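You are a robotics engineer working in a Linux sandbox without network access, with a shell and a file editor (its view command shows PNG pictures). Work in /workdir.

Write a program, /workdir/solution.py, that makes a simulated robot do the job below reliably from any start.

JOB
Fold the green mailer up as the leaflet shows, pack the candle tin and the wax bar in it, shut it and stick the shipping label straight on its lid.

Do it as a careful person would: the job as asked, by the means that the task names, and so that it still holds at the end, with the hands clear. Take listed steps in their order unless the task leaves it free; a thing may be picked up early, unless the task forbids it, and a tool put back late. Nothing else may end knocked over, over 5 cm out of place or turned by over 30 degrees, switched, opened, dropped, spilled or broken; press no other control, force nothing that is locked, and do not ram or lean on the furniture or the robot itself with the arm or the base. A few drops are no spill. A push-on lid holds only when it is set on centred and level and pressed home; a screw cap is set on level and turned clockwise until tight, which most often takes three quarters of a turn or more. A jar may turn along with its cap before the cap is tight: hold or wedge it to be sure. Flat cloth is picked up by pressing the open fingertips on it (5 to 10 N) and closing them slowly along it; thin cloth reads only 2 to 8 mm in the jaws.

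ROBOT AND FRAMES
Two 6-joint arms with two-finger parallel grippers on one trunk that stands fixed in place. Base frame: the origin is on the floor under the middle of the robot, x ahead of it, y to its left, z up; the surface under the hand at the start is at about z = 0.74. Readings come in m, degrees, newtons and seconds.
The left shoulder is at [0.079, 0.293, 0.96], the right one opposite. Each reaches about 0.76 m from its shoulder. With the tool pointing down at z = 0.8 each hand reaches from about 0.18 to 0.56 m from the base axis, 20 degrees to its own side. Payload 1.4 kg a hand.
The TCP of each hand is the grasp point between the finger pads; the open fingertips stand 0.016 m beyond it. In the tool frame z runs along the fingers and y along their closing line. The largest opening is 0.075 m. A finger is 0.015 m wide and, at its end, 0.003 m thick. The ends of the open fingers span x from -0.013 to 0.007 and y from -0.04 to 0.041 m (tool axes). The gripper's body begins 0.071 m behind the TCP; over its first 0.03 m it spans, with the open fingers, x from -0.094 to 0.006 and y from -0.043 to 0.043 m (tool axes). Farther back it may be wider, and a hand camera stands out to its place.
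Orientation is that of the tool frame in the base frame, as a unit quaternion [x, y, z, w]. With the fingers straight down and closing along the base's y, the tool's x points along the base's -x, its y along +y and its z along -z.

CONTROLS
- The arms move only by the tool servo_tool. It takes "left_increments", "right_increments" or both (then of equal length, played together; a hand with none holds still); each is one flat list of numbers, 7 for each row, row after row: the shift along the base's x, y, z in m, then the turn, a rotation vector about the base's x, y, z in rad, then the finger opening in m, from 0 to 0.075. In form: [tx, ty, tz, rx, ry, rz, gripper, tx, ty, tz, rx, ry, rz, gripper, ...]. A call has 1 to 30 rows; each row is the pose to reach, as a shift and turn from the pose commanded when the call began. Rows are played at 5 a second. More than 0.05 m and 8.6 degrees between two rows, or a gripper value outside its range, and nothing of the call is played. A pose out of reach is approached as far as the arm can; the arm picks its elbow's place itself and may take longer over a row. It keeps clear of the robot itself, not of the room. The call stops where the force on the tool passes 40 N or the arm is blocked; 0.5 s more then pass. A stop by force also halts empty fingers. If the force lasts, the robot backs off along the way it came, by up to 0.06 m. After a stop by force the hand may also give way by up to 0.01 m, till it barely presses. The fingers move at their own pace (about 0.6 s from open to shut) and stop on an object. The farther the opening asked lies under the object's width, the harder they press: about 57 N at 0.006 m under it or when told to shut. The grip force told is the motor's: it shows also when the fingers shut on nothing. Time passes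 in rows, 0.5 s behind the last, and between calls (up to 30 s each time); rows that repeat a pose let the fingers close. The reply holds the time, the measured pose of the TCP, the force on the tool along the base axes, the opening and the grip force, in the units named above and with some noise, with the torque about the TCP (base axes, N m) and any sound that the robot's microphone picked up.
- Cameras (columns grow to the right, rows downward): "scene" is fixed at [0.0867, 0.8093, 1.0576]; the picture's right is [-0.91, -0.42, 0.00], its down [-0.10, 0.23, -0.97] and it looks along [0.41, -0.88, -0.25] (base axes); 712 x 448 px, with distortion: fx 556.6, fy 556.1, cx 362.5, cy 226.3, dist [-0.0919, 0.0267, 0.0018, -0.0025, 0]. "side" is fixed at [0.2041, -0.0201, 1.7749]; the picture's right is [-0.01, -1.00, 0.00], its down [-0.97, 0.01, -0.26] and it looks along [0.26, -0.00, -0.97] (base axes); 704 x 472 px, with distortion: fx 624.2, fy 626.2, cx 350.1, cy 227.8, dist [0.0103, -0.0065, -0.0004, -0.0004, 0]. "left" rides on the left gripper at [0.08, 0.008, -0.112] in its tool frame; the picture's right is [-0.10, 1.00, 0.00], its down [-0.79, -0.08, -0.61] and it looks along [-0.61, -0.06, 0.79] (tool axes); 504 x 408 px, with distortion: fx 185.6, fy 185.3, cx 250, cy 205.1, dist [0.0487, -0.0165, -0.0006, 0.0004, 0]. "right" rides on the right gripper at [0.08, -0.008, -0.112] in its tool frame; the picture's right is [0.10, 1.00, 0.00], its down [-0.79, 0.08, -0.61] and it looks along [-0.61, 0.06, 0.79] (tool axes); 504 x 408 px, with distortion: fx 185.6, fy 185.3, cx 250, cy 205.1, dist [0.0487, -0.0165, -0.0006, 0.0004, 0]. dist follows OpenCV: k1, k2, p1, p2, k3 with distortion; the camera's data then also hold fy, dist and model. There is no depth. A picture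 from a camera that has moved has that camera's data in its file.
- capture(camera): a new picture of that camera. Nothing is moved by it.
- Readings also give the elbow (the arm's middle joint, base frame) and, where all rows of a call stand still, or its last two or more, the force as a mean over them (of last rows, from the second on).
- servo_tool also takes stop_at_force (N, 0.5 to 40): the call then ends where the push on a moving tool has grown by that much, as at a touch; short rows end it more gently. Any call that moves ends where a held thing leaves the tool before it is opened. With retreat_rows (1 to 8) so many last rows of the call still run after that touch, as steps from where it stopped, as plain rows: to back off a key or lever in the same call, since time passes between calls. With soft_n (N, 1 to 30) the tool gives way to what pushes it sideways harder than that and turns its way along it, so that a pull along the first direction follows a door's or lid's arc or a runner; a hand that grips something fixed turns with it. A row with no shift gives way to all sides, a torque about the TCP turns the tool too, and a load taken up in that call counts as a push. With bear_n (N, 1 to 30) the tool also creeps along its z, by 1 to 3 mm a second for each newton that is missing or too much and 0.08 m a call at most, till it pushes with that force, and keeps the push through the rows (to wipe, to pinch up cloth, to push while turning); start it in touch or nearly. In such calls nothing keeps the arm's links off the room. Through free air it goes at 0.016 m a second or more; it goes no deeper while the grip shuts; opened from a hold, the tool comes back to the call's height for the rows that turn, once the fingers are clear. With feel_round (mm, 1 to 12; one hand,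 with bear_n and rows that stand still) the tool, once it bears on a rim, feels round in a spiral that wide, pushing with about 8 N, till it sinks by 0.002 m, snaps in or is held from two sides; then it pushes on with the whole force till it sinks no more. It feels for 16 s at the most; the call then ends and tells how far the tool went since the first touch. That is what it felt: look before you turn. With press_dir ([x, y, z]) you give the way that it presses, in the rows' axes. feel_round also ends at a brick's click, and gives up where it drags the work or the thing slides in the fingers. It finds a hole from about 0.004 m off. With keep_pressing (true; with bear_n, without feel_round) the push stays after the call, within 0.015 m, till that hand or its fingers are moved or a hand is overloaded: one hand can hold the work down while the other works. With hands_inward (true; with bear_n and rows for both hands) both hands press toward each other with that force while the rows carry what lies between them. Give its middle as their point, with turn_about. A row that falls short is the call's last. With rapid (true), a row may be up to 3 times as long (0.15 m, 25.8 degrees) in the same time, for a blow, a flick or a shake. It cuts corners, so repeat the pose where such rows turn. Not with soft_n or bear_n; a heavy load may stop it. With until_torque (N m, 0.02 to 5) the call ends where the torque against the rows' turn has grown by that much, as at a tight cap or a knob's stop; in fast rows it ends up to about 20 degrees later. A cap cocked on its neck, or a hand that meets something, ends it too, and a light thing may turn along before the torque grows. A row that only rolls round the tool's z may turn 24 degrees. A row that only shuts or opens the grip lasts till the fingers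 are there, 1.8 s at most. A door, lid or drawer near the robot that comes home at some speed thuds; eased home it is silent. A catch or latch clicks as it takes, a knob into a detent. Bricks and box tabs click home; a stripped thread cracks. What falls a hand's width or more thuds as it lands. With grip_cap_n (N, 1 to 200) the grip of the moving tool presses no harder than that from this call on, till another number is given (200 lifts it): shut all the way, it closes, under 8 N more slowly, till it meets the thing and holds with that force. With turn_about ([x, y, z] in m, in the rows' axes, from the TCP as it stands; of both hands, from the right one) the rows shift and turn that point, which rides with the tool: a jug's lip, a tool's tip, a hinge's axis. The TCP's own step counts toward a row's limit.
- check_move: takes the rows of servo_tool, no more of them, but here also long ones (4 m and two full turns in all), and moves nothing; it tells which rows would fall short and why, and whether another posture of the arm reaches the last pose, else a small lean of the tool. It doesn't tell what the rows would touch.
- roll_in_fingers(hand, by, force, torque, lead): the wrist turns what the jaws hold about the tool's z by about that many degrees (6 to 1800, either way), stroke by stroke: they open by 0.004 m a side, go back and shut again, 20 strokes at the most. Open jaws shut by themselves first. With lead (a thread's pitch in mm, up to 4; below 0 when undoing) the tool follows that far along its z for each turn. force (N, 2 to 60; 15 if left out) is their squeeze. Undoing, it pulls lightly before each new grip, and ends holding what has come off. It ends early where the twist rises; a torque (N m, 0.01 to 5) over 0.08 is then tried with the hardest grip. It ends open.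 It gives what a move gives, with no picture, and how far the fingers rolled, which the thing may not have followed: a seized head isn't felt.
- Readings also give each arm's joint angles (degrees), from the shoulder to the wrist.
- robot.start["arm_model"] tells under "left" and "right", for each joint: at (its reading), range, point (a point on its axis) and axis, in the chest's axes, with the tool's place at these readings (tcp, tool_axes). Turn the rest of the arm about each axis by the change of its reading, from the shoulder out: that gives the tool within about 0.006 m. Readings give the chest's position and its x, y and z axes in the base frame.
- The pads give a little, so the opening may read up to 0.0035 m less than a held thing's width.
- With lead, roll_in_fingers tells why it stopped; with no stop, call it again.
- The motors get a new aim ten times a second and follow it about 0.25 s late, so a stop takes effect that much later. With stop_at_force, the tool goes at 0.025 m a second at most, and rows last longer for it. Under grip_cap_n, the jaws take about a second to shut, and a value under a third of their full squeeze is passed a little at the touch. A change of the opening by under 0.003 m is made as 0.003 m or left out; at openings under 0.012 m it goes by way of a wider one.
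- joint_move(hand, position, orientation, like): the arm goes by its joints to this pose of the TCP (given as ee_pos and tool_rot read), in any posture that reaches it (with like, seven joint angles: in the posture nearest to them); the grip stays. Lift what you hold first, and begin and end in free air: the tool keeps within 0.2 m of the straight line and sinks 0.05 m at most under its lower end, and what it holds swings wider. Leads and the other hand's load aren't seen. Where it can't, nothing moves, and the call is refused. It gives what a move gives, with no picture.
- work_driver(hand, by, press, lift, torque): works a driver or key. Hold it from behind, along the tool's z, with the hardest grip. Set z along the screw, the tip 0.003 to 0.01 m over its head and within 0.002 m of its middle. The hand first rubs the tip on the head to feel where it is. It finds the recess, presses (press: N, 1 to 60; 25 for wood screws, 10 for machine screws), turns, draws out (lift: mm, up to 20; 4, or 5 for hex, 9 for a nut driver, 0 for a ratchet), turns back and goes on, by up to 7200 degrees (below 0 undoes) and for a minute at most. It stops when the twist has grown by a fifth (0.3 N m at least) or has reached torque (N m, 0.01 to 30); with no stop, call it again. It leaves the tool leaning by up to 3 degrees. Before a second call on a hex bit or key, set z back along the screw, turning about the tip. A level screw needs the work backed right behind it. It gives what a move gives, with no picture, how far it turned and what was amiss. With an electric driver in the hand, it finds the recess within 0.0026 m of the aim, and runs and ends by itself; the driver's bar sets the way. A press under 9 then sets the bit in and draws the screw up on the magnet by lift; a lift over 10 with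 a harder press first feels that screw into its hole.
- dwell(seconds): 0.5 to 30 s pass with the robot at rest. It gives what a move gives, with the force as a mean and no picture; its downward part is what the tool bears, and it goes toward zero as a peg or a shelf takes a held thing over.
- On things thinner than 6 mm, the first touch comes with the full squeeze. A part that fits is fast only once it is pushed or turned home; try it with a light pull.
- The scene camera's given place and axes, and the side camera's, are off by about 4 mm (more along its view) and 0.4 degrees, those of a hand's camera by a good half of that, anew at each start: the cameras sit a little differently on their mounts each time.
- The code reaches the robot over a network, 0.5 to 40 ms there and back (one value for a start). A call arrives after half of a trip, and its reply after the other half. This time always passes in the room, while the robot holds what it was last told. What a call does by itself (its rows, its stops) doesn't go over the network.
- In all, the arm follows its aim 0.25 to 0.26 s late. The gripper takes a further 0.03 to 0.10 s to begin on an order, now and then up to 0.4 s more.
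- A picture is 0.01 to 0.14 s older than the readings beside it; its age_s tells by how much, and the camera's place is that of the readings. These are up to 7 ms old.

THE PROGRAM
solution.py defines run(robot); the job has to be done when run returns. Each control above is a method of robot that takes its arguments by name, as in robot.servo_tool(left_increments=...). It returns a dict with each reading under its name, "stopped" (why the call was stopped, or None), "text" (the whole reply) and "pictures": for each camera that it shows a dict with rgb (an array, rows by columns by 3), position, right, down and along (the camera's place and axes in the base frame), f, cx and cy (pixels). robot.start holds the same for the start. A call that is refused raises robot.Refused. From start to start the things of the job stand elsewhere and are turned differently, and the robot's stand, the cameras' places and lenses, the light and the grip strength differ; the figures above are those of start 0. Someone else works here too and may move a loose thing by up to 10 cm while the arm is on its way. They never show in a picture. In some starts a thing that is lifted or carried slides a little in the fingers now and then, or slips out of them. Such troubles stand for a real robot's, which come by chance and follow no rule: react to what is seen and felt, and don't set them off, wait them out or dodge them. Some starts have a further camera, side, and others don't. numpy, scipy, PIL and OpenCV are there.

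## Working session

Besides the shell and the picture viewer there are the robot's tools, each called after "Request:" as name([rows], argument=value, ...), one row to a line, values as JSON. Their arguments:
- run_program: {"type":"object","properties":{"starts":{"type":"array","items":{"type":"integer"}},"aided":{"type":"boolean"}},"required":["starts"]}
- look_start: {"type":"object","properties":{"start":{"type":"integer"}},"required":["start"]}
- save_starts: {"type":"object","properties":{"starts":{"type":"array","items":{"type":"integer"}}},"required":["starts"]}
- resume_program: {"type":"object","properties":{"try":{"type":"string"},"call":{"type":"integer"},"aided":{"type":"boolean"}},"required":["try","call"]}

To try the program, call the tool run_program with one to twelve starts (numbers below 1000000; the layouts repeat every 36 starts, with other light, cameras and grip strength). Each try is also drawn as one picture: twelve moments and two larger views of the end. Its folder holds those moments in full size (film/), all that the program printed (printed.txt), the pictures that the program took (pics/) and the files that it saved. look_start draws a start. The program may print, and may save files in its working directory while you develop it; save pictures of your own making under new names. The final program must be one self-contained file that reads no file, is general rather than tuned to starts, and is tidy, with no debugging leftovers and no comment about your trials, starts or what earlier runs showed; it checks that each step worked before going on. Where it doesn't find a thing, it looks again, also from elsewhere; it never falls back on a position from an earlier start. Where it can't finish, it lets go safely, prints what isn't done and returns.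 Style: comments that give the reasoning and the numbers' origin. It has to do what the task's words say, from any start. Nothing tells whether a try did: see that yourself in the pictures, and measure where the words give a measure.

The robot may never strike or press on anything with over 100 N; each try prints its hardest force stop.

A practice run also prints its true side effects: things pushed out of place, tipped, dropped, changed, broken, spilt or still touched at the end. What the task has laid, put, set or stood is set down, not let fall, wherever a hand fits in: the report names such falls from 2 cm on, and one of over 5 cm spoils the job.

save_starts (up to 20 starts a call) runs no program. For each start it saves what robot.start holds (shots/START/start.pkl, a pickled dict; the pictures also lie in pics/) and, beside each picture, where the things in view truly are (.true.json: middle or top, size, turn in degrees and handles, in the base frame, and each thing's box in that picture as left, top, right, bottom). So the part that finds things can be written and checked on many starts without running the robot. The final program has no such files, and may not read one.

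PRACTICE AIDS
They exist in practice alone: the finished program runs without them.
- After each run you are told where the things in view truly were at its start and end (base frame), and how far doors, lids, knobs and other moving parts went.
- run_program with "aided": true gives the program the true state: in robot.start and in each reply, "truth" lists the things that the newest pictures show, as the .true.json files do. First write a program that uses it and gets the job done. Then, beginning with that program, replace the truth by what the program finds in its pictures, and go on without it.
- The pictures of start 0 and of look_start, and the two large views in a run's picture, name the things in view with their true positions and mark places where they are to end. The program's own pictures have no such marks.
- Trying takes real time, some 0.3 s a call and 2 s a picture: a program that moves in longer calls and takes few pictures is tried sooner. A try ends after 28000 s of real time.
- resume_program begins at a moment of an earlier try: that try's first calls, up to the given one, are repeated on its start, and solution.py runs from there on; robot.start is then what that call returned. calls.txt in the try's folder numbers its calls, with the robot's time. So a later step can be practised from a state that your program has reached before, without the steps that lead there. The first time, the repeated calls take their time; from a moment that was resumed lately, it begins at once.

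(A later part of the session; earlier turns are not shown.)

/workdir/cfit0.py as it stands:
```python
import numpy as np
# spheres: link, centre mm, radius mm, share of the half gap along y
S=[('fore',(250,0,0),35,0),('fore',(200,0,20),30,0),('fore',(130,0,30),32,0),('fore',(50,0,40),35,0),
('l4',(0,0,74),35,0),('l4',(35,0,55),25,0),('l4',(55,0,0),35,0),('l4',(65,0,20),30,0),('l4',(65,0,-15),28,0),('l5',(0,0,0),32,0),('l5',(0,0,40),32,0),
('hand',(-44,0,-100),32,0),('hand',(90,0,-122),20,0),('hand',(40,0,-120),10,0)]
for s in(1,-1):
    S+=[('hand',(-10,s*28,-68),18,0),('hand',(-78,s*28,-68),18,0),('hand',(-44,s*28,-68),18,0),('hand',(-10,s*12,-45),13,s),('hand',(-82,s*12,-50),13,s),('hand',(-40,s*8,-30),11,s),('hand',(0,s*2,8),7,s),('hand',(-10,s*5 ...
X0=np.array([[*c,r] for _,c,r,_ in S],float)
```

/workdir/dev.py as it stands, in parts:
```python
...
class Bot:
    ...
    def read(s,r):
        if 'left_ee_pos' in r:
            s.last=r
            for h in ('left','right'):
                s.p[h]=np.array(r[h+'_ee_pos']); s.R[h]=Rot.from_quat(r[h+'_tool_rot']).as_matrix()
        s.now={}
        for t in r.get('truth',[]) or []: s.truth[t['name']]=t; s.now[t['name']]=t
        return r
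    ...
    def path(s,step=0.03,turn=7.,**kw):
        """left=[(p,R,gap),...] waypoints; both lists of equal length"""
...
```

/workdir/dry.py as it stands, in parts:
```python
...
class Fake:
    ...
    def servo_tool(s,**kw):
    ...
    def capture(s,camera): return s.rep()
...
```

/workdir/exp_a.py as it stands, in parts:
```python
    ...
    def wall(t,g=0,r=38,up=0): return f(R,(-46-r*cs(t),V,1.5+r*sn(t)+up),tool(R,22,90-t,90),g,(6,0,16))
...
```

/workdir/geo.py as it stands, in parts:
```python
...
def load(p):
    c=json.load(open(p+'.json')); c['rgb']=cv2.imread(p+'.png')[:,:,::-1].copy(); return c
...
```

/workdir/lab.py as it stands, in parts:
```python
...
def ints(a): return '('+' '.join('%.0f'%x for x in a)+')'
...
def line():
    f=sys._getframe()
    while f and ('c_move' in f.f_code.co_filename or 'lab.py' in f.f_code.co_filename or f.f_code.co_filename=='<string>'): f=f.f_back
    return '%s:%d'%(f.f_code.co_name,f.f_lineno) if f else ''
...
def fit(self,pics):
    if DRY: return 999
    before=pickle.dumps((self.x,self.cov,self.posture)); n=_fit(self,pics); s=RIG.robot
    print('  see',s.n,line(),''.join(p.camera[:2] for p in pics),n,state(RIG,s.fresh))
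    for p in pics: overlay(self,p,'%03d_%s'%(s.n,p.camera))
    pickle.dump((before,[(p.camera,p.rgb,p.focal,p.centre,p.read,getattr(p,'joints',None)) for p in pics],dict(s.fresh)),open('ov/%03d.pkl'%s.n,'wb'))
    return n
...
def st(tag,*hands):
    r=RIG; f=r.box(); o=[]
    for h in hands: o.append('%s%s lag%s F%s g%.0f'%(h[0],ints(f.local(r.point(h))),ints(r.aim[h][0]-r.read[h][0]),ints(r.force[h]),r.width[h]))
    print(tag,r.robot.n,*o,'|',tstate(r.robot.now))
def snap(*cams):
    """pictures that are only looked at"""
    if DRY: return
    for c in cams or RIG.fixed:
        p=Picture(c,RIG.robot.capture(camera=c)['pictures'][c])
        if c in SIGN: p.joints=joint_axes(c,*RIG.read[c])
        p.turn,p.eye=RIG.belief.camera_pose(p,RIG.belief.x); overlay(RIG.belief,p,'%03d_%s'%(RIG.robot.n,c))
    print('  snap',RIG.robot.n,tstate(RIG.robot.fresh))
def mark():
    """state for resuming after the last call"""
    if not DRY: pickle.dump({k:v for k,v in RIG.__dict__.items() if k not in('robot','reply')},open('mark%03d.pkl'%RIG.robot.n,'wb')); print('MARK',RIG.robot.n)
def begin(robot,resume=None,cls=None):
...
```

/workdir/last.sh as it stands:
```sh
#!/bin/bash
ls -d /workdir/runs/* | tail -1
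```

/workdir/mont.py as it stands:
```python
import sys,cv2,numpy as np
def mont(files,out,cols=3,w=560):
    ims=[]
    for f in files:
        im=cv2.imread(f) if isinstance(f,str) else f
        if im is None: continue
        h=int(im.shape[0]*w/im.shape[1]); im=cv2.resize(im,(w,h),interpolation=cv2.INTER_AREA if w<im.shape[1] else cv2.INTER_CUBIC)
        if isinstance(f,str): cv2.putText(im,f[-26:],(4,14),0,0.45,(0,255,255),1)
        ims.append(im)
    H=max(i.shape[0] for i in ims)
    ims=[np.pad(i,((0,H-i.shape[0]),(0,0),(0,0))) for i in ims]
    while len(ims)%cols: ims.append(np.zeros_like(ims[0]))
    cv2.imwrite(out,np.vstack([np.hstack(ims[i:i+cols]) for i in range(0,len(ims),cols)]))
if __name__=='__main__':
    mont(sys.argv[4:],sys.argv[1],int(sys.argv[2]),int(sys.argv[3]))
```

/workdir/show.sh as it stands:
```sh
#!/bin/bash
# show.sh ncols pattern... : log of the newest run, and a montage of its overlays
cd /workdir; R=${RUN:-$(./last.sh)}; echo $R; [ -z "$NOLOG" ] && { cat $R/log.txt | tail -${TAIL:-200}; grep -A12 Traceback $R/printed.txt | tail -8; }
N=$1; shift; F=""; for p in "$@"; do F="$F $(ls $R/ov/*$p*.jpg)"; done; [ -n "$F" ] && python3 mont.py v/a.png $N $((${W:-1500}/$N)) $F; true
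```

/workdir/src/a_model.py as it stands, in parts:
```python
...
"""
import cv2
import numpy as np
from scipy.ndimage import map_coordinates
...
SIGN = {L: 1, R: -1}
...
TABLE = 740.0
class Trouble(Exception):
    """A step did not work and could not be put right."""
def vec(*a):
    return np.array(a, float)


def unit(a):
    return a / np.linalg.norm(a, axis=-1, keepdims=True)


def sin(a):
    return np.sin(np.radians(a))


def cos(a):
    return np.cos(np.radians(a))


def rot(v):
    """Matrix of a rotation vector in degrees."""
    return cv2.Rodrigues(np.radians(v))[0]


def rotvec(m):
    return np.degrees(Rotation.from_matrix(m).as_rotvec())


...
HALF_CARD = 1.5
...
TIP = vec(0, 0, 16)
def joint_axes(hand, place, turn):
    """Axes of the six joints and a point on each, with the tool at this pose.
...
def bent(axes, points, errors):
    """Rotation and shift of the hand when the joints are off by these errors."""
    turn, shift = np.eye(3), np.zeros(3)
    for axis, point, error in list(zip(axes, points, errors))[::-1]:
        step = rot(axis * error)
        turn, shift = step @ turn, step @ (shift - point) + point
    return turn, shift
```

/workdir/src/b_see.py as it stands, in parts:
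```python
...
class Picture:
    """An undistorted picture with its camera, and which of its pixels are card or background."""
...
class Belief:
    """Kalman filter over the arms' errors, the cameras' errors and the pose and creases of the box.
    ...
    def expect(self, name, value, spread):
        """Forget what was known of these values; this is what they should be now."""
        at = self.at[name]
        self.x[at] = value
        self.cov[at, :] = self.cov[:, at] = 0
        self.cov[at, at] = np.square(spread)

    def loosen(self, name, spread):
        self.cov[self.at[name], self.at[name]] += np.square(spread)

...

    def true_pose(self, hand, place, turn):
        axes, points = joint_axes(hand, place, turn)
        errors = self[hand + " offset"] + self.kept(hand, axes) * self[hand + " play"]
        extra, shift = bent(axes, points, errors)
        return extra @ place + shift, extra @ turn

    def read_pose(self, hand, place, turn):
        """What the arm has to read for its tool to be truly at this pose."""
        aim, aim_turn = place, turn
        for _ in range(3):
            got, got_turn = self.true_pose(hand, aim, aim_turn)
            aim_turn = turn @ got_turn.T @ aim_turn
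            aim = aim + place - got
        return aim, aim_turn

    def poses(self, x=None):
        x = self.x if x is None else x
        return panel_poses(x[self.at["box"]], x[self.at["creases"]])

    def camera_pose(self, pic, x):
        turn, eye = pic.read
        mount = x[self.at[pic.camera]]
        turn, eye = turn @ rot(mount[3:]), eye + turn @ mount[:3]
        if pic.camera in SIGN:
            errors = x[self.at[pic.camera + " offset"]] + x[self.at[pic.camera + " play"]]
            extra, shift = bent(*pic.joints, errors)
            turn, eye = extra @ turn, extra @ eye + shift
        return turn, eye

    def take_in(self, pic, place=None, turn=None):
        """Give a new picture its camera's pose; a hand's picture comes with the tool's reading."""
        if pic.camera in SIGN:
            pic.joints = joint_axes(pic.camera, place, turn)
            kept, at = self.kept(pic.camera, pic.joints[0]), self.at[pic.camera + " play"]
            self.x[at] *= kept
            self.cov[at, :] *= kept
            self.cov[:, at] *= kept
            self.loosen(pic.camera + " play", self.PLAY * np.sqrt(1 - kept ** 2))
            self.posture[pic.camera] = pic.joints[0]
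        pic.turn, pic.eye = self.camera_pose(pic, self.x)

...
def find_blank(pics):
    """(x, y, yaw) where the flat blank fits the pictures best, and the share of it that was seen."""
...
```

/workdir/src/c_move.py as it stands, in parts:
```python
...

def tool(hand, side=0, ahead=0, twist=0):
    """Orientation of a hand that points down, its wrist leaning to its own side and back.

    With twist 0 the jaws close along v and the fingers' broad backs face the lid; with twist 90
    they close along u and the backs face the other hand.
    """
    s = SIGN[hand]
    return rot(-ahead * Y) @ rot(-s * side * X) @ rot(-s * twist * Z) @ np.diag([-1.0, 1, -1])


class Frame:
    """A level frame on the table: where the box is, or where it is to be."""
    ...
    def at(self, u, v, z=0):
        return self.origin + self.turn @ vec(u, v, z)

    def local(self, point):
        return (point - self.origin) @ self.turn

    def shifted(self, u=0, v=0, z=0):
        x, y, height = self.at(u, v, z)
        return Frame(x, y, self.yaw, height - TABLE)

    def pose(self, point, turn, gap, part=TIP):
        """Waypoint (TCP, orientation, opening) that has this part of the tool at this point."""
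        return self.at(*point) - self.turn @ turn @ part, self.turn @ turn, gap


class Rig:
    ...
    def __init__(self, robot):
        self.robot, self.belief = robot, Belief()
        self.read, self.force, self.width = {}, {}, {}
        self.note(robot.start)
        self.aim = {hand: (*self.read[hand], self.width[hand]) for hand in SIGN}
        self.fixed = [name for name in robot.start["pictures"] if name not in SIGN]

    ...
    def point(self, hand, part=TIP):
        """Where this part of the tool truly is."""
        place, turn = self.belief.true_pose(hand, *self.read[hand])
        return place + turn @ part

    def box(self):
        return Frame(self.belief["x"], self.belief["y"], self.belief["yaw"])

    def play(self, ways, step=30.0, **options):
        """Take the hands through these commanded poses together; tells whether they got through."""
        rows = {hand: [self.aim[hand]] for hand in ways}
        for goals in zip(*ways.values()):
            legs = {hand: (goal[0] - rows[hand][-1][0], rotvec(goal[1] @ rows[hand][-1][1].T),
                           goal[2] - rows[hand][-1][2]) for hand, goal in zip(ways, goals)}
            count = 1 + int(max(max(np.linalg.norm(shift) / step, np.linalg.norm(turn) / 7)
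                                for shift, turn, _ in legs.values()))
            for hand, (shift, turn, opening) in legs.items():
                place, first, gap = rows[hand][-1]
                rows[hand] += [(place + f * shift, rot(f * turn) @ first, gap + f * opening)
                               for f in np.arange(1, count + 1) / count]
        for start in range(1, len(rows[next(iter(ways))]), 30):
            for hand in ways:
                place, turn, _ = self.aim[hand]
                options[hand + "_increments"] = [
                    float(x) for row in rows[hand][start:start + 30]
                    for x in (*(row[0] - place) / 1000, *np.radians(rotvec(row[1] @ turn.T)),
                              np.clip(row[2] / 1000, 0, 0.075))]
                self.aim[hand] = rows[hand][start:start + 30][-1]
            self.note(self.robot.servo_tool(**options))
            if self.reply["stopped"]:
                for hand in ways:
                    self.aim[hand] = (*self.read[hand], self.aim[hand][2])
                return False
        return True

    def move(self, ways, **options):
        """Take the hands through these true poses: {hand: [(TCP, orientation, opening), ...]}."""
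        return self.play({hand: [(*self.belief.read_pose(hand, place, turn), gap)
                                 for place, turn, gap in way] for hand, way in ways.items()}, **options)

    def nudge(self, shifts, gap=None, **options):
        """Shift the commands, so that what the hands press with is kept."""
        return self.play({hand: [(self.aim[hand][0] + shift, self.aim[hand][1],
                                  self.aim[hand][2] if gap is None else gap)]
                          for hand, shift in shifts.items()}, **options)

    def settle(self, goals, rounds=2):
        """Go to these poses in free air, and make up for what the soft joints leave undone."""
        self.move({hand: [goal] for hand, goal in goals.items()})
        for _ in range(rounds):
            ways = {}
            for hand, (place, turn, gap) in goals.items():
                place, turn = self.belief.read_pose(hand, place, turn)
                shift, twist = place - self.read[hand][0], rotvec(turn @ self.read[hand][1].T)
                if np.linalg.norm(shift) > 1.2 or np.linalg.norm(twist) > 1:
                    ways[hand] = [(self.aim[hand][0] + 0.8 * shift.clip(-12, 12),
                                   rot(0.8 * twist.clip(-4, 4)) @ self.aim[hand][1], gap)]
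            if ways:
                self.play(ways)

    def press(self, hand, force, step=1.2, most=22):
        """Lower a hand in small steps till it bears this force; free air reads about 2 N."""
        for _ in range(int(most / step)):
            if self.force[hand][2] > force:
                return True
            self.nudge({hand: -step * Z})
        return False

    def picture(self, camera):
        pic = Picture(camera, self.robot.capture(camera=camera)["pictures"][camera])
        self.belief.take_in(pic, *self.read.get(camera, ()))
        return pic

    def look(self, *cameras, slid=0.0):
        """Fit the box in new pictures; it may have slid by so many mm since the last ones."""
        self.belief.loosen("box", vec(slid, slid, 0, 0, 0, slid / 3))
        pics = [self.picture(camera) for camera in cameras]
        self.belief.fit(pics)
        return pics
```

```bash
cd /workdir && cat >> src/a_model.py <<'EOF'


def overshot(hand, place, turn, force):
    """The command that makes the soft arm's fingertips push with this force at this pose."""
    stiffness = vec(4, 3.5, 2.5, 0.35, 0.3, 0.16)  # N m a degree, from the arm's lag under load
    axes, points = joint_axes(hand, place, turn)
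    torques = np.cross(axes, place + turn @ TIP - points) @ force / 1000
    extra, shift = bent(axes, points, torques / stiffness)
    return extra @ place + shift, extra @ turn
EOF
python3 - <<'EOF'
s=open('/workdir/src/c_move.py').read()
s=s.replace('''        self.fixed = [''','''        self.goal = dict(self.aim)
        self.load = {hand: np.zeros(3) for hand in SIGN}
        self.fixed = [''')
s=s.replace('''        """Take the hands through these commanded poses together; tells whether they got through."""
        rows = {hand: [self.aim[hand]] for hand in ways}
        for goals in zip(*ways.values()):
''','''        """Take the hands through these poses, as read, together; tells whether they got through."""
        rows = {hand: [self.aim[hand]] for hand in ways}
        for goals in zip(*ways.values()):
            self.goal.update(zip(ways, goals))
            goals = [(*overshot(hand, place, turn, self.load[hand]), gap)
                     for hand, (place, turn, gap) in zip(ways, goals)]
''')
s=s.replace("self.aim[hand] = (*self.read[hand], self.aim[hand][2])","self.aim[hand] = self.goal[hand] = (*self.read[hand], self.aim[hand][2])\n                    self.load[hand] = np.zeros(3)")
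s=s.replace('''[(self.aim[hand][0] + shift, self.aim[hand][1],
                                  self.aim[hand][2] if gap is None else gap)]''','''[(self.goal[hand][0] + shift, self.goal[hand][1],
                                  self.goal[hand][2] if gap is None else gap)]''')
s=s.replace('''ways[hand] = [(self.aim[hand][0] + 0.8''','''ways[hand] = [(self.goal[hand][0] + 0.8''').replace("@ self.aim[hand][1], gap)]","@ self.goal[hand][1], gap)]")
a=s.index('    def press('); b=s.index('    def picture(')
s=s[:a]+'''    def bear(self, hand, force, shift=0.0):
        """From now on this hand pushes with this force."""
        self.load[hand] = force
        return self.nudge({hand: shift})

    def press(self, hand, force, step=1.5, most=21):
        """Lower a hand in small steps till it touches, then press down with this force."""
        for _ in range(int(most / step)):
            self.nudge({hand: -step * Z})
            if self.force[hand][2] > 6.5:  # going down through free air reads 2 to 4 N
                self.goal[hand] = (*self.read[hand], self.goal[hand][2])
                return self.bear(hand, -force * Z)
        return False

'''+s[b:]
open('/workdir/src/c_move.py','w').write(s)
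EOF
cat > solution.py <<'EOF'
import sys; sys.path.insert(0,'/workdir')
import lab
from lab import *
def run(robot):
    r=begin(robot,(36,34)); B=r.belief; r.goal=dict(r.aim); r.load={h:np.zeros(3) for h in SIGN}; f=r.box()
    TL=tool(L,32,0,30); G=70; V=-45; H=(8,25)
    for mode,fwd,pre in (('slide',15,12),('slide',8,12),('pull',15,12),('pull',8,12),('slide',12,7)):
        TR=tool(R,20,fwd,90); rear=vec(6,-G/2*np.sign(TR[0,1]),16); f=r.box()
        r.move({L:[f.pose((*H,30),TL,3)],R:[f.pose((-116,V,20),TR,G,rear)]}); r.look(L,R,slid=4); f=r.box()
        r.settle({L:f.pose((*H,8),TL,3)},1); r.press(L,25 if mode=='slide' else 18); r.look(R,slid=2); f=r.box(); st('hold',L)
        r.settle({R:f.pose((-114,V,4),TR,G,rear)}); r.press(R,6,1); o=[]
        def say(): q=f.local(r.point(R,rear)); o.append('%.1f/%.1f/%.0f:%.1f'%(q[0]+109.5,q[2],r.force[R][2],r.robot.now.get('F',{}).get('now',-9)))
        say()
        if mode=='pull':
            for i in range(4): r.bear(L,-18*Z-10*f.u,-4*f.u); st('pull',L)
        else:
            for i in range(3): r.bear(R,-6*Z+6*f.u,2*f.u); say()
        r.bear(R,-6*Z+pre*f.u); say(); r.bear(R,pre*f.u); say()
        for i in range(6): r.nudge({R:1.5*Z}); say()
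        print('==',mode,fwd,pre,*o); st('end',R)
        r.bear(R,0*Z,-8*f.u); r.nudge({R:15*Z})
        if mode=='pull': r.bear(L,-18*Z+10*f.u,12*f.u)
        r.bear(L,0*Z); r.nudge({L:20*Z}); f=r.box()
        r.move({R:[f.pose((-104,V,20),TR,G,rear)]}); r.press(R,4); r.bear(R,0*Z,15*Z)
EOF
python3 dry.py 26
```

```text
DRY servo_tool:40 {'br': (1, 9, '')}
calls 254
```

Request:
resume_program(try="036_start26", call=34, aided=true)

```text
start 26: the program ran to its end; ended at 217 s after 265 calls; force stops 0; side effects: none; picture: runs/037_start26/film.png
truly, at the start (base frame, m): green mailer middle [0.326, 0.017, 0.741], turned -88.0 degrees; candle tin middle [0.334, 0.46, 0.75], turned 85.0 degrees; green mailer inside top [0.33, 0.017, 0.743], turned -88.0 degrees; wax bar middle [0.411, 0.292, 0.749], turned -117.0 degrees; shipping label middle [0.444, -0.267, 0.815], turned -67.0 degrees; green mailer left inner wall middle [0.319, 0.211, 0.741], turned to -0.0 degrees (shut 90.0, open 0.0); green mailer right front ear middle [0.254, -0.096, 0.741], turned to -0.0 degrees (shut 90.0, open 0.0); green mailer left wall top middle [0.32, 0.177, 0.741], turned to -0.0 degrees (shut 90.0, open 0.0); green mailer right outer wall middle [0.331, -0.108, 0.741], turned to -0.0 degrees (shut 90.0, open 0.0); green mailer front wall middle [0.249, 0.014, 0.741], turned to 0.0 degrees (shut 90.0, open 0.0); green mailer right wall top middle [0.332, -0.143, 0.741], turned to -0.0 degrees (shut 90.0, open 0.0); green mailer left outer wall middle [0.322, 0.142, 0.741], turned to -0.0 degrees (shut 90.0, open 0.0); green mailer right inner wall middle [0.334, -0.177, 0.741], turned to -0.0 degrees (shut 90.0, open 0.0); green mailer right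 back ear middle [0.407, -0.09, 0.741], turned to 0.0 degrees (shut 90.0, open 0.0); green mailer left front ear middle [0.246, 0.124, 0.741], turned to -0.0 degrees (shut 90.0, open 0.0); green mailer left back ear middle [0.399, 0.13, 0.741], turned to 0.0 degrees (shut 90.0, open 0.0)
truly, at the end (base frame, m): green mailer middle [0.339, 0.012, 0.742], turned -89.0 degrees; candle tin middle [0.334, 0.46, 0.75], turned 85.0 degrees; green mailer inside top [0.343, 0.012, 0.743], turned -89.0 degrees; wax bar middle [0.411, 0.292, 0.749], turned -117.0 degrees; shipping label middle [0.444, -0.267, 0.815], turned -67.0 degrees; green mailer front wall middle [0.261, 0.011, 0.742], turned to -0.0 degrees (shut 90.0, open 0.0); green mailer right front ear middle [0.264, -0.1, 0.742], turned to 0.0 degrees (shut 90.0, open 0.0); green mailer back wall middle [0.417, 0.013, 0.742], turned to 0.0 degrees (shut 90.0, open 0.0); green mailer left outer wall middle [0.337, 0.137, 0.742], turned to 0.0 degrees (shut 90.0, open 0.0); green mailer left back ear middle [0.414, 0.123, 0.742], turned to 0.0 degrees (shut 90.0, open 0.0); green mailer right outer wall middle [0.341, -0.113, 0.742], turned to 0.0 degrees (shut 90.0, open 0.0); green mailer left front ear middle [0.261, 0.121, 0.742], turned to 0.0 degrees (shut 90.0, open 0.0); green mailer left wall top middle [0.337, 0.171, 0.742], turned to 0.1 degrees (shut 90.0, open 0.0); green mailer right wall top middle [0.341, -0.148, 0.742], turned to 0.1 degrees (shut 90.0, open 0.0); green mailer lid middle [0.493, 0.014, 0.742], turned to -0.0 degrees (shut 90.0, open 0.0); green mailer left inner wall middle [0.336, 0.205, 0.742], turned to -0.0 degrees (shut 90.0, open 0.0)
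truly, parts that move: green mailer left inner wall turns from 90 (shut) to 0 (open) degrees: -0 at the start, -0 to -0 on the way, -0 at the end; green mailer right front ear turns from 90 (shut) to 0 (open) degrees: -0 at the start, -0 to -0 on the way, 0 at the end; green mailer left wall top turns from 90 (shut) to 0 (open) degrees: -0 at the start, -0 to 0.1 on the way, 0.1 at the end; green mailer right outer wall turns from 90 (shut) to 0 (open) degrees: -0 at the start, -0 to -0 on the way, 0 at the end; green mailer front wall turns from 90 (shut) to 0 (open) degrees: 0 at the start, 0 to 7.6 on the way, -0 at the end; green mailer right wall top turns from 90 (shut) to 0 (open) degrees: -0 at the start, -0 to 0.1 on the way, 0.1 at the end; green mailer left outer wall turns from 90 (shut) to 0 (open) degrees: -0 at the start, -0 to -0 on the way, 0 at the end; green mailer right inner wall turns from 90 (shut) to 0 (open) degrees: -0 at the start, -0 to -0 on the way, -0 at the end
```

```bash
cd /workdir && sed -i "s/or 'lab.py' in f.f_code.co_filename/or 'lab.py' in f.f_code.co_filename or 'dry.py' in f.f_code.co_filename/" lab.py; ./show.sh 2 | grep -v see
```

```text
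/workdir/runs/037_start26
hold 45 l(2 30 -5) lag(-14 30 -26) F(4 -0 28) g3 |  (347 14 -0 0 0)
== slide 15 12 -5.0/-0.6/15:0.0 -2.5/-0.6/16:0.0 -2.3/-0.6/17:0.0 -2.0/-0.6/17:0.0 3.4/0.3/8:-0.0 4.4/1.2/-2:0.1 4.7/1.6/-4:0.1 5.1/3.7/-4:1.8 5.0/5.7/-4:3.8 5.0/6.9/-4:5.0 5.2/7.8/-5:5.8 5.1/8.6/-5:6.6
end 64 r(-71 -38 20) lag(31 10 19) F(-8 -2 -5) g70 | F=7 (347 14 -0 0 1)
hold 96 l(-1 30 -6) lag(-13 31 -26) F(5 1 30) g3 |  (347 13 -0 0 1)
== slide 8 12 -4.8/-0.3/12:0.0 -0.9/-0.4/10:0.0 -0.7/-0.4/8:0.0 -0.5/-0.5/12:0.0 3.9/-0.1/6:0.0 5.1/1.2/-2:0.3 5.1/1.6/-2:0.3 5.3/2.7/-4:1.2 5.7/4.1/-4:2.8 5.8/5.7/-5:4.1 5.7/8.1/-4:6.1 6.0/8.5/-6:6.4
end 116 r(-69 -40 16) lag(34 13 17) F(-10 -2 -6) g70 | F=6 (347 13 -0 0 1)
hold 149 l(4 28 -2) lag(-11 22 -21) F(4 2 24) g3 |  (347 13 -0 0 1)
pull 159 l(-2 28 -5) lag(-47 28 -20) F(10 3 25) g4 |  (346 13 -0 0 1)
pull 160 l(-6 27 -5) lag(-48 29 -20) F(13 4 25) g4 |  (344 13 -0 0 1)
pull 161 l(-6 27 -5) lag(-51 29 -20) F(13 4 26) g4 |  (343 13 -0 0 1)
pull 162 l(-7 26 -5) lag(-54 30 -20) F(14 4 26) g4 |  (343 13 -0 0 1)
== pull 15 12 -4.8/-0.5/14:0.0 -0.4/0.9/1:0.1 0.4/2.4/-2:0.8 0.8/3.0/-4:1.2 0.6/4.5/-4:2.5 0.6/6.0/-4:4.0 0.6/6.8/-5:4.6 0.7/8.0/-4:5.7 0.9/9.5/-4:6.9
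end 170 r(-75 -38 21) lag(30 10 18) F(-7 -2 -4) g70 | F=7 (343 13 -0 0 1)
hold 203 l(1 29 -2) lag(-10 22 -20) F(2 4 27) g3 |  (343 12 -0 0 1)
pull 214 l(-9 28 -5) lag(-43 29 -20) F(11 5 27) g4 |  (339 12 -0 0 1)
pull 215 l(-9 28 -5) lag(-46 29 -20) F(13 4 24) g4 |  (339 12 -0 0 1)
pull 216 l(-10 27 -5) lag(-49 30 -20) F(13 3 25) g4 |  (339 12 -0 0 1)
pull 217 l(-11 27 -5) lag(-52 31 -20) F(14 6 28) g4 |  (339 12 -0 0 1)
== pull 8 12 -5.7/-1.3/17:0.0 -0.9/-0.2/8:0.1 0.7/0.8/-1:0.6 0.8/1.5/-3:0.8 0.9/2.8/-3:1.9 0.8/3.9/-4:2.9 1.2/5.8/-4:4.7 1.5/7.7/-4:6.4 1.3/9.2/-4:7.6
end 225 r(-74 -39 16) lag(31 12 15) F(-8 0 -4) g70 | F=8 (339 12 -0 0 1)
hold 258 l(0 29 -6) lag(-14 31 -25) F(5 4 33) g3 |  (339 12 -0 0 1)
== slide 12 7 -4.2/-0.9/16:0.0 -2.0/-0.4/9:0.0 -1.7/-0.5/11:0.0 -1.3/-0.8/13:0.0 -1.1/-0.8/12:0.0 2.4/0.6/-0:0.0 2.6/0.8/-1:0.0 3.0/1.0/-4:0.1 2.7/2.5/-4:1.3 2.8/3.7/-4:2.5 3.0/5.7/-4:4.1 3.1/7.1/-4:5.3
end 278 r(-73 -39 16) lag(19 7 11) F(-4 0 -4) g70 | F=5 (339 12 -0 0 1)
```

```bash
cd /workdir
python3 - <<'EOF'
s=open('/workdir/src/a_model.py').read()
s=s[:s.index('def overshot')]+'''def strain(axes, points, tip, force):
    """By how much the soft joints lag their command when the fingertips push with this force."""
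    stiffness = vec(4, 3.5, 2.5, 0.35, 0.3, 0.16)  # N m a degree, from the readings under load
    return np.cross(axes, tip - points) @ force / 1000 / stiffness


def overshot(hand, place, turn, force):
    """The command that makes the fingertips push with this force at this pose."""
    axes, points = joint_axes(hand, place, turn)
    extra, shift = bent(axes, points, strain(axes, points, place + turn @ TIP, force))
    return extra @ place + shift, extra @ turn
'''
open('/workdir/src/a_model.py','w').write(s)
s=open('/workdir/src/b_see.py').read()
s=s.replace("    STAND =","    GIVE = 0.2  # the gears give by this share of the motors' lag, which no reading shows\n    STAND =")
s=s.replace("def true_pose(self, hand, place, turn):","def true_pose(self, hand, place, turn, load):")
s=s.replace('''self[hand + " play"]
        extra, shift = bent(axes, points, errors)''','''self[hand + " play"]
        errors -= self.GIVE * strain(axes, points, place + turn @ TIP, load)
        extra, shift = bent(axes, points, errors)''')
s=s.replace("def read_pose(self, hand, place, turn):","def read_pose(self, hand, place, turn, load):").replace("self.true_pose(hand, aim, aim_turn)","self.true_pose(hand, aim, aim_turn, load)")
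s=s.replace("bent(*pic.joints, errors)","bent(*pic.joints, errors - self.GIVE * pic.strain)")
s=s.replace("def take_in(self, pic, place=None, turn=None):","def take_in(self, pic, place=None, turn=None, load=None):")
s=s.replace("            kept, at =","            pic.strain = strain(*pic.joints, place + turn @ TIP, load)\n            kept, at =")
open('/workdir/src/b_see.py','w').write(s)
s=open('/workdir/src/c_move.py').read()
a=s.index('    def pose(self, point'); 
s=s[:a]+'''    def pose(self, point, turn, gap, part=TIP, load=(0, 0, 0)):
        """Waypoint that has this part of the tool at this point."""
        return Way(self.at(*point) - self.turn @ turn @ part, self.turn @ turn, gap,
                   self.turn @ vec(*load))


class Rig:
    """The robot's controls, in true poses."""

    def __init__(self, robot):
        self.robot, self.belief = robot, Belief()
        self.read, self.force, self.width = {}, {}, {}
        self.note(robot.start)
        self.aim = {hand: (*self.read[hand], self.width[hand]) for hand in SIGN}
        self.goal = {hand: Way(*self.aim[hand], np.zeros(3)) for hand in SIGN}
        self.fixed = [name for name in robot.start["pictures"] if name not in SIGN]

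    def note(self, reply):
        self.reply = reply
        for hand in SIGN:
            self.read[hand] = (1000 * vec(*reply[hand + "_ee_pos"]),
                               Rotation.from_quat(reply[hand + "_tool_rot"]).as_matrix())
            self.force[hand] = vec(*reply[hand + "_force"])
            self.width[hand] = 1000 * reply[hand + "_finger_gap"]

    def point(self, hand, part=TIP):
        """Where this part of the tool truly is."""
        place, turn = self.belief.true_pose(hand, *self.read[hand], self.goal[hand].load)
        return place + turn @ part

    def box(self):
        return Frame(self.belief["x"], self.belief["y"], self.belief["yaw"])

    def play(self, ways, step=30.0, **options):
        """Take the hands through these waypoints, as read, together; tells if they got through."""
        rows = {hand: [self.aim[hand]] for hand in ways}
        for goals in zip(*ways.values()):
            self.goal.update(zip(ways, goals))
            legs = {}
            for hand, goal in zip(ways, goals):
                place, turn = overshot(hand, goal.place, goal.turn, goal.load)
                last = rows[hand][-1]
                legs[hand] = place - last[0], rotvec(turn @ last[1].T), goal.gap - last[2]
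            count = 1 + int(max(max(np.linalg.norm(shift) / step, np.linalg.norm(turn) / 7)
                                for shift, turn, _ in legs.values()))
            for hand, (shift, turn, opening) in legs.items():
                place, first, gap = rows[hand][-1]
                rows[hand] += [(place + f * shift, rot(f * turn) @ first, gap + f * opening)
                               for f in np.arange(1, count + 1) / count]
        for start in range(1, len(rows[next(iter(ways))]), 30):
            for hand in ways:
                place, turn, _ = self.aim[hand]
                options[hand + "_increments"] = [
                    float(x) for row in rows[hand][start:start + 30]
                    for x in (*(row[0] - place) / 1000, *np.radians(rotvec(row[1] @ turn.T)),
                              np.clip(row[2] / 1000, 0, 0.075))]
                self.aim[hand] = rows[hand][start:start + 30][-1]
            self.note(self.robot.servo_tool(**options))
            if self.reply["stopped"]:
                for hand in ways:
                    self.aim[hand] = (*self.read[hand], self.aim[hand][2])
                    self.goal[hand] = Way(*self.aim[hand], np.zeros(3))
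                return False
        return True

    def as_read(self, hand, way):
        return Way(*self.belief.read_pose(hand, way.place, way.turn, way.load), way.gap, way.load)

    def move(self, ways, **options):
        """Take the hands through these true waypoints: {hand: [Way, ...]}."""
        return self.play({hand: [self.as_read(hand, way) for way in ways[hand]] for hand in ways},
                         **options)

    def nudge(self, hand, shift=0.0, **changes):
        """Go on from the last waypoint by this shift, or with another gap or load."""
        goal = self.goal[hand]
        return self.play({hand: [goal._replace(place=goal.place + shift, **changes)]})

    def settle(self, goals, rounds=2):
        """Go to these poses in free air, and make up for what the joints' friction leaves undone."""
        goals = {hand: self.as_read(hand, way) for hand, way in goals.items()}
        self.play({hand: [way] for hand, way in goals.items()})
        for _ in range(rounds):
            ways = {}
            for hand, way in goals.items():
                shift, twist = way.place - self.read[hand][0], rotvec(way.turn @ self.read[hand][1].T)
                if np.linalg.norm(shift) > 1.2 or np.linalg.norm(twist) > 1:
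                    ways[hand] = [way._replace(place=self.goal[hand].place + 0.8 * shift.clip(-12, 12),
                                               turn=rot(0.8 * twist.clip(-4, 4)) @ self.goal[hand].turn)]
            if ways:
                self.play(ways)

    def press(self, hand, force, step=1.5, most=21):
        """Lower a hand in small steps till it touches, then press down with this force."""
        for _ in range(int(most / step)):
            self.nudge(hand, -step * Z)
            if self.force[hand][2] > 6.5:  # going down through free air reads 2 to 4 N
                place, turn = self.read[hand]
                return self.play({hand: [Way(place, turn, self.goal[hand].gap, -force * Z)]})
        return False

    def picture(self, camera):
        pic = Picture(camera, self.robot.capture(camera=camera)["pictures"][camera])
        if camera in SIGN:
            self.belief.take_in(pic, *self.read[camera], self.goal[camera].load)
        else:
            self.belief.take_in(pic)
        return pic

    def look(self, *cameras, slid=0.0):
        """Fit the box in new pictures; it may have slid by so many mm since the last ones."""
        self.belief.loosen("box", vec(slid, slid, 0, 0, 0, slid / 3))
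        pics = [self.picture(camera) for camera in cameras]
        self.belief.fit(pics)
        return pics
'''
s=s.replace("def tool(",'''# TCP, orientation, opening, and the force in N that the fingertips push with there.
Way = namedtuple("Way", "place turn gap load")


def tool(''',1)
open('/workdir/src/c_move.py','w').write(s)
s=open('/workdir/src/a_model.py').read().replace("import cv2\n","from collections import namedtuple\n\nimport cv2\n",1); open('/workdir/src/a_model.py','w').write(s)
s=open('/workdir/lab.py').read().replace("p.joints=joint_axes(c,*RIG.read[c])","p.joints=joint_axes(c,*RIG.read[c]); p.strain=strain(*p.joints,RIG.read[c][0],RIG.goal[c].load)").replace("getattr(p,'joints',None))","getattr(p,'joints',None),getattr(p,'strain',None))").replace("ints(r.aim[h][0]-r.read[h][0])","ints(r.goal[h].place-r.read[h][0])")
open('/workdir/lab.py','w').write(s)
EOF
cat > src/d_job.py <<'EOF'


# ------------------------------------------------------------------------------ the job

SHUT = 3  # opening at which the fingers act as one without squeezing each other


class Job(Rig):

    def find_box(self):
        pics = [self.picture(camera) for camera in self.fixed]
        (x, y, yaw), _ = find_blank(pics)
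        self.belief.expect("box", (x, y, TABLE, 0, 0, yaw), (8, 8, 0.3, 0.2, 0.2, 3))
        self.belief.fit(pics)
        self.look(L)
        self.look(R)

    def drag(self, goal):
        """Slide the flat blank with a fingertip on each outer wall."""
        def spots(f, z, load=(0, 0, 0)):
            return {h: f.pose((0, SIGN[h] * 125, z), tool(h, 10, 0, 30), SHUT, load=load) for h in SIGN}

        self.move({h: [way] for h, way in spots(self.box(), 45).items()})
        self.look(L, R)
        f = self.box()
        self.settle(spots(f, 8), 1)
        for hand in SIGN:
            self.press(hand, 8)
        shift, turn = goal.origin - f.origin, goal.yaw - f.yaw
        ways = {}
        for hand in SIGN:
            start, ways[hand] = self.goal[hand], []
            for share in np.linspace(0, 1, 8):
                swing = (rot(share * turn * Z) - np.eye(3)) @ f.v * SIGN[hand] * 125
                way = unit(shift + np.radians(turn) * np.cross(Z, f.v) * SIGN[hand] * 125)
                ways[hand].append(start._replace(place=start.place + share * shift + swing,
                                                 load=start.load + 6 * way))
        self.play(ways, step=8)
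        st('drag', L, R)  #dbg
        self.play({h: [self.goal[h]._replace(load=0 * Z)] for h in SIGN})
        self.play({h: [self.goal[h]._replace(place=self.goal[h].place + 35 * Z)] for h in SIGN})
        self.belief.expect("box", (*goal.origin, 0, 0, goal.yaw), (8, 8, 0.3, 0.2, 0.2, 3))
        self.look(L, R, *self.fixed)

    def wall_grip(self, f, angle, gap=0):
        """The right hand's hold on the front wall, which stands at this angle."""
        return f.pose((-46.5 - 36 * cos(angle), -35, HALF_CARD + 36 * sin(angle)),
                      tool(R, 20, 90 - angle, 90), gap, vec(6, 0, 16))

    def raise_front(self):
        hold, turn = tool(L, 32, 0, 30), tool(R, 20, 12, 90)

        def pad(f, angle, below=0, ahead=0, gap=70):
            return f.pose((-46.5 - 63 * cos(angle) + ahead, -35, 63 * sin(angle) - below), turn, gap,
                          vec(6, -gap / 2 * np.sign(turn[0, 1]), 16))

        f = self.box()
        self.move({L: [f.pose((8, 35, 30), hold, SHUT)], R: [pad(f, 0, -20, -6)]})
        self.look(L, R)
        self.settle({L: self.box().pose((8, 35, 8), hold, SHUT)}, 1)
        self.press(L, 22)
        self.look(R, slid=2)
        f = self.box()
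        self.settle({R: pad(f, 0, -4, -4.5)})
        self.press(R, 4, 1)
        start = self.goal[R]

        def edge(angle, push, down=0, ahead=7):
            along = cos(angle) * f.u - sin(angle) * Z
            return start._replace(place=start.place + 63 * (f.u - along) + ahead * f.u,
                                  load=push * along - down * Z)

        self.play({R: [edge(0, 6, 4, 2), edge(0, 6, 4, 5), edge(0, 11, 4), edge(0, 11, 4)]}, step=6)
        self.play({R: [edge(a, 11) for a in (0, 0, 1, 2, 3.5, 5, 7, 9, 12, 15, 18, 22, 26, 30, 34, 38)]})
        st('edge', R, L)  #dbg
        self.play({R: [edge(30, 9), edge(22, 7), edge(17, 0), edge(15, 0, ahead=-6)]})
        self.belief.expect("front", 17, 8)
        self.look(R, "scene", slid=2)
        mark()  #dbg
        f, angle = self.box(), self.belief["front"]
        self.settle({R: pad(f, angle, 9, -7)}, 1)
        self.move({R: [pad(f, angle, 9, 4)] + [pad(f, a, 9, 6) for a in (24, 30, 37, 45)]})
        st('s45', R)  #dbg
        self.move({R: [pad(f, 55, 15, 6, 60), pad(f, 65, 20, 6, 45), pad(f, 75, 24, 4, 25),
                       self.wall_grip(f, 82, 12)]})
        st('s80', R)  #dbg
        self.nudge(R, gap=0)
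        st('grip', R)  #dbg
        self.nudge(L, load=0 * Z)
        self.play({L: [self.goal[L]._replace(place=self.goal[L].place + shift)
                       for shift in (25 * Z + 10 * f.v, 80 * Z + 90 * f.v)]})
        self.move({R: [self.wall_grip(f, a) for a in (95, 105, 119)]})
        st('over', R)  #dbg
        self.move({R: [self.wall_grip(f, a) for a in (100, 85, 70)]})
        st('back', R)  #dbg
        self.belief.expect("front", 70, 4)
        self.look(L, R, *self.fixed, slid=4)
        mark()  #dbg

    def raise_back(self):
        f = self.box()
        turn = tool(L, 55, 0, 0)
        self.move({R: [self.wall_grip(f.shifted(z=75), 70)], L: [f.pose((92, 160, 90), turn, SHUT)]})
        st('up', R, L)  #dbg
        snap(L, 'scene')  #dbg
        self.move({L: [f.pose((92, 155, 22), turn, SHUT), f.pose((92, 100, 22), turn, SHUT)]})
        st('under', R, L)  #dbg
        snap('scene')  #dbg

        def back(f, angle, v, side):
            return f.pose((46.5 + 48 * cos(angle) + 7 * sin(angle), v, 48 * sin(angle)),
                          tool(L, side, 0, 0), SHUT)

        g = f.shifted(u=20), f.shifted(u=40)
        self.move({R: [self.wall_grip(f.shifted(z=30), 85), self.wall_grip(f, 103)],
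                   L: [back(f, 28, 95, 55), back(f, 32, 85, 55)]})
        st('b30', R, L)  #dbg
        snap('scene')  #dbg
        self.move({R: [self.wall_grip(g[0], 103), self.wall_grip(g[1], 100)],
                   L: [back(g[0], 45, 75, 55), back(g[1], 60, 60, 50)]})
        st('b60', R, L)  #dbg
        snap('scene')  #dbg
        f = g[1]
        self.move({R: [self.wall_grip(f, a) for a in (90, 78, 68, 62)],
                   L: [back(f, a, 50, 45) for a in (75, 90, 105, 125)]})
        st('b115', R, L)  #dbg
        snap('scene', 'side')  #dbg
        self.move({L: [back(f, 90, 60, 45), back(f, 50, 70, 45)]})
        st('rest', R, L)  #dbg
        snap('scene', L)  #dbg
        mark()  #dbg
EOF
cat > solution.py <<'EOF'
import sys; sys.path.insert(0,'/workdir')
import lab
from lab import *
def run(robot):
    r=begin(robot); r.find_box(); r.drag(Frame(345,20)); mark(); r.raise_front(); r.raise_back()
EOF
python3 dry.py 26
```

```text
calls 35
```

Request:
run_program(starts=[26], aided=true)

```text
start 26: the program ran to its end; ended at 67 s after 83 calls; force stops 1, the hardest at 48 N; side effects: none; picture: runs/038_start26/film.png
truly, at the start (base frame, m): green mailer middle [0.326, 0.017, 0.741], turned -88.0 degrees; candle tin middle [0.334, 0.46, 0.75], turned 85.0 degrees; green mailer inside top [0.33, 0.017, 0.743], turned -88.0 degrees; wax bar middle [0.411, 0.292, 0.749], turned -117.0 degrees; shipping label middle [0.444, -0.267, 0.815], turned -67.0 degrees; green mailer left inner wall middle [0.319, 0.211, 0.741], turned to -0.0 degrees (shut 90.0, open 0.0); green mailer right front ear middle [0.254, -0.096, 0.741], turned to -0.0 degrees (shut 90.0, open 0.0); green mailer left wall top middle [0.32,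 0.177, 0.741], turned to -0.0 degrees (shut 90.0, open 0.0); green mailer right outer wall middle [0.331, -0.108, 0.741], turned to -0.0 degrees (shut 90.0, open 0.0); green mailer front wall middle [0.249, 0.014, 0.741], turned to 0.0 degrees (shut 90.0, open 0.0); green mailer right wall top middle [0.332, -0.143, 0.741], turned to -0.0 degrees (shut 90.0, open 0.0); green mailer left outer wall middle [0.322, 0.142, 0.741], turned to -0.0 degrees (shut 90.0, open 0.0); green mailer right inner wall middle [0.334, -0.177, 0.741], turned to -0.0 degrees (shut 90.0, open 0.0); green mailer right back ear middle [0.407, -0.09, 0.741], turned to 0.0 degrees (shut 90.0, open 0.0); green mailer left front ear middle [0.246, 0.124, 0.741], turned to -0.0 degrees (shut 90.0, open 0.0); green mailer left back ear middle [0.399, 0.13, 0.741], turned to 0.0 degrees (shut 90.0, open 0.0)
truly, at the end (base frame, m): green mailer middle [0.357, 0.012, 0.742], turned -88.0 degrees; candle tin middle [0.334, 0.46, 0.75], turned 85.0 degrees; green mailer inside top [0.361, 0.012, 0.743], turned -88.0 degrees; wax bar middle [0.411, 0.292, 0.749], turned -117.0 degrees; shipping label middle [0.444, -0.267, 0.815], turned -67.0 degrees; green mailer front wall middle [0.279, 0.01, 0.742], turned to 0.4 degrees (shut 90.0, open 0.0); green mailer left lid wing middle [0.507, 0.121, 0.742], turned to 0.0 degrees (shut 90.0, open 0.0); green mailer lid middle [0.511, 0.016, 0.742], turned to -0.0 degrees (shut 90.0, open 0.0); green mailer right front ear middle [0.283, -0.1, 0.742], turned to 0.0 degrees (shut 90.0, open 0.0); green mailer right outer wall middle [0.36, -0.113, 0.742], turned to 0.1 degrees (shut 90.0, open 0.0); green mailer back wall middle [0.435, 0.014, 0.742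], turned to 0.0 degrees (shut 90.0, open 0.0); green mailer left back ear middle [0.43, 0.124, 0.742], turned to 0.0 degrees (shut 90.0, open 0.0); green mailer tuck flap middle [0.584, 0.018, 0.741], turned to -0.0 degrees (shut 90.0, open 0.0); green mailer right wall top middle [0.361, -0.148, 0.742], turned to 0.2 degrees (shut 90.0, open 0.0); green mailer right back ear middle [0.436, -0.096, 0.742], turned to 0.0 degrees (shut 90.0, open 0.0); green mailer left front ear middle [0.277, 0.12, 0.742], turned to 0.0 degrees (shut 90.0, open 0.0)
truly, parts that move: green mailer left inner wall turns from 90 (shut) to 0 (open) degrees: -0 at the start, -0 to -0 on the way, -0 at the end; green mailer right front ear turns from 90 (shut) to 0 (open) degrees: -0 at the start, -0 to -0 on the way, 0 at the end; green mailer left wall top turns from 90 (shut) to 0 (open) degrees: -0 at the start, -0 to 0.1 on the way, 0.1 at the end; green mailer right outer wall turns from 90 (shut) to 0 (open) degrees: -0 at the start, -0 to 0.1 on the way, 0.1 at the end; green mailer front wall turns from 90 (shut) to 0 (open) degrees: 0 at the start, 0 to 0.4 on the way, 0.4 at the end; green mailer right wall top turns from 90 (shut) to 0 (open) degrees: -0 at the start, -0 to 0.2 on the way, 0.2 at the end; green mailer left outer wall turns from 90 (shut) to 0 (open) degrees: -0 at the start, -0 to -0 on the way, 0 at the end; green mailer right inner wall turns from 90 (shut) to 0 (open) degrees: -0 at the start, -0 to -0 on the way, -0 at the end
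```

```bash
cd /workdir && ./show.sh 3 scene; ls $(./last.sh)/ov/*.jpg | xargs -n1 basename | tr '\n' ' '
```

```text
/workdir/runs/038_start26
  see 2 find_box:14 scsi 542  box(333 18 -0 0 0 2)/(326 17 -0 0 2)
  see 3 find_box:15 le 263  box(322 20 -0 0 0 2)/(326 17 -0 0 2)
  see 4 find_box:16 ri 323  box(323 19 -0 0 0 2)/(326 17 -0 0 2)
  see 7 drag:24 leri 522  box(317 23 0 0 0 2)/(326 17 -0 0 2)
drag 23 l(40 122 -0) lag(-9 -1 -0) F(-6 2 6) g4 r(26 -131 2) lag(-5 3 0) F(-6 -2 10) g2 |  (355 14 -0 0 1)
  see 29 drag:43 leriscsi 989  box(345 20 0 0 0 1)/(355 14 0 0 1)
MARK 29
  see 32 raise_front:59 leri 341  box(346 18 0 0 0 1)/(355 14 0 0 1)
  see 41 raise_front:62 ri 144  box(346 17 0 0 0 1)/(355 13 -0 0 1)
edge 52 r(-42 -31 48) lag(-18 4 -1) F(-1 0 -4) g70 l(7 33 2) lag(6 -5 8) F(2 3 28) g3 |  (357 13 -0 0 2)
  see 55 raise_front:78 risc 431  box(347 18 0 0 0 2)/(357 13 -0 0 2)
MARK 55
  STOP 57 raise_front:81 stopped in row 1 (right hand): the force on the tool passed its limit at 48 N (the readings are from after the
s45 58 r(-51 -30 39) lag(0 1 6) F(-0 1 -2) g70 |  (357 13 -0 0 2)
s80 59 r(-49 -30 37) lag(-2 1 3) F(-3 -2 0) g12 |  (357 13 -0 0 2)
grip 60 r(-51 -32 36) lag(-1 2 4) F(-2 -3 2) g0 |  (357 13 -0 0 2)
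over 63 r(-20 -30 28) lag(-7 0 7) F(-4 -3 1) g0 |  (357 12 0 0 2)
back 64 r(-67 -34 29) lag(7 5 8) F(2 2 -2) g0 |  (357 12 0 0 2)
  see 68 raise_front:97 leriscsi 747 F=53/0 box(346 17 0 0 0 2)/(357 12 0 0 2)
MARK 68
up 69 r(-59 -28 107) lag(-0 -1 6) F(0 0 -2) g0 l(107 134 109) lag(-11 25 -21) F(-4 -1 2) g4 |  (357 12 0 0 2)
  snap 71  (357 12 0 0 2)
under 72 r(-61 -30 107) lag(1 0 6) F(1 1 -2) g0 l(104 73 46) lag(-8 25 -25) F(1 1 1) g4 |  (357 12 0 0 2)
  snap 73  (357 12 0 0 2)
b30 74 r(-33 -31 34) lag(-5 1 4) F(-2 -2 1) g0 l(106 57 47) lag(-10 26 -23) F(2 2 -2) g4 |  (357 12 0 0 2)
  snap 75  (357 12 0 0 2)
b60 76 r(-2 -29 36) lag(2 -1 3) F(-4 -2 1) g0 l(136 29 69) lag(-14 28 -28) F(-3 -0 1) g4 |  (357 12 0 0 2)
  snap 77  (357 12 0 0 2)
b115 78 r(-29 -33 27) lag(4 3 8) F(1 2 -2) g0 l(78 23 60) lag(-10 24 -22) F(4 -1 -2) g4 |  (357 12 0 0 2)
  snap 80  (357 12 0 0 2)
rest 81 r(-28 -32 28) lag(3 3 7) F(1 2 -2) g0 l(143 43 60) lag(-16 25 -25) F(-5 1 1) g4 |  (357 12 0 0 2)
  snap 83  (357 12 0 0 2)
MARK 83
002_scene.jpg 002_side.jpg 003_left.jpg 004_right.jpg 007_left.jpg 007_right.jpg 029_left.jpg 029_right.jpg 029_scene.jpg 029_side.jpg 032_left.jpg 032_right.jpg 041_right.jpg 055_right.jpg 055_scene.jpg 068_left.jpg 068_right.jpg 068_scene.jpg 068_side.jpg 070_left.jpg 071_scene.jpg 073_scene.jpg 075_scene.jpg 077_scene.jpg 079_scene.jpg 080_side.jpg 082_scene.jpg 083_left.jpg 
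```

```bash
cd /workdir && python3 - <<'EOF'
s=open('/workdir/src/c_move.py').read()
s=s.replace('''            if self.reply["stopped"]:
                for hand in ways:''','''            if self.reply["stopped"]:  # a stop also ends the other hand's push
                for hand in SIGN:''')
open('/workdir/src/c_move.py','w').write(s)
s=open('/workdir/src/d_job.py').read()
a=s.index('        self.press(R, 4, 1)'); b=s.index("        st('edge'")
s=s[:a]+'''        self.press(R, 5, 1)
        start = self.goal[R]
        for _ in range(3):
            self.nudge(L, -5 * f.u, load=-20 * Z - 11 * f.u)
            st('pull', R, L)  #dbg

        def edge(angle, push, down=0, ahead=0):
            along = cos(angle) * f.u - sin(angle) * Z
            return start._replace(place=start.place + 63 * (f.u - along) + ahead * f.u,
                                  load=push * along - down * Z)

        self.play({R: [edge(0, 11, 5)]}, step=8)
        st('pre', R, L)  #dbg
        self.play({R: [edge(a, 11) for a in (0, 0, 1, 2, 3.5, 5, 7, 9)]})
        st('e9', R, L)  #dbg
        self.play({R: [edge(a, 11) for a in (12, 15, 18, 22, 26, 30, 34, 38)]})
'''+s[b:]
s=s.replace('''        self.belief.expect("front", 17, 8)
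''','''        self.nudge(L, 8 * f.u, load=-22 * Z)
        self.belief.expect("front", 17, 8)
''').replace('''        self.settle({R: pad(f, angle, 9, -7)}, 1)
''','''        if angle < 10:
            raise Trouble("the front wall stayed down")
        self.settle({R: pad(f, angle, 9, -7)}, 1)
''').replace("tool(R, 20, 12, 90)","tool(R, 20, 10, 90)")
open('/workdir/src/d_job.py','w').write(s)
EOF
cat > solution.py <<'EOF'
import sys; sys.path.insert(0,'/workdir')
import lab
from lab import *
def run(robot):
    r=begin(robot,(38,29)); r.raise_front(); r.raise_back()
EOF
python3 dry.py 26
```

```text
calls 41
```

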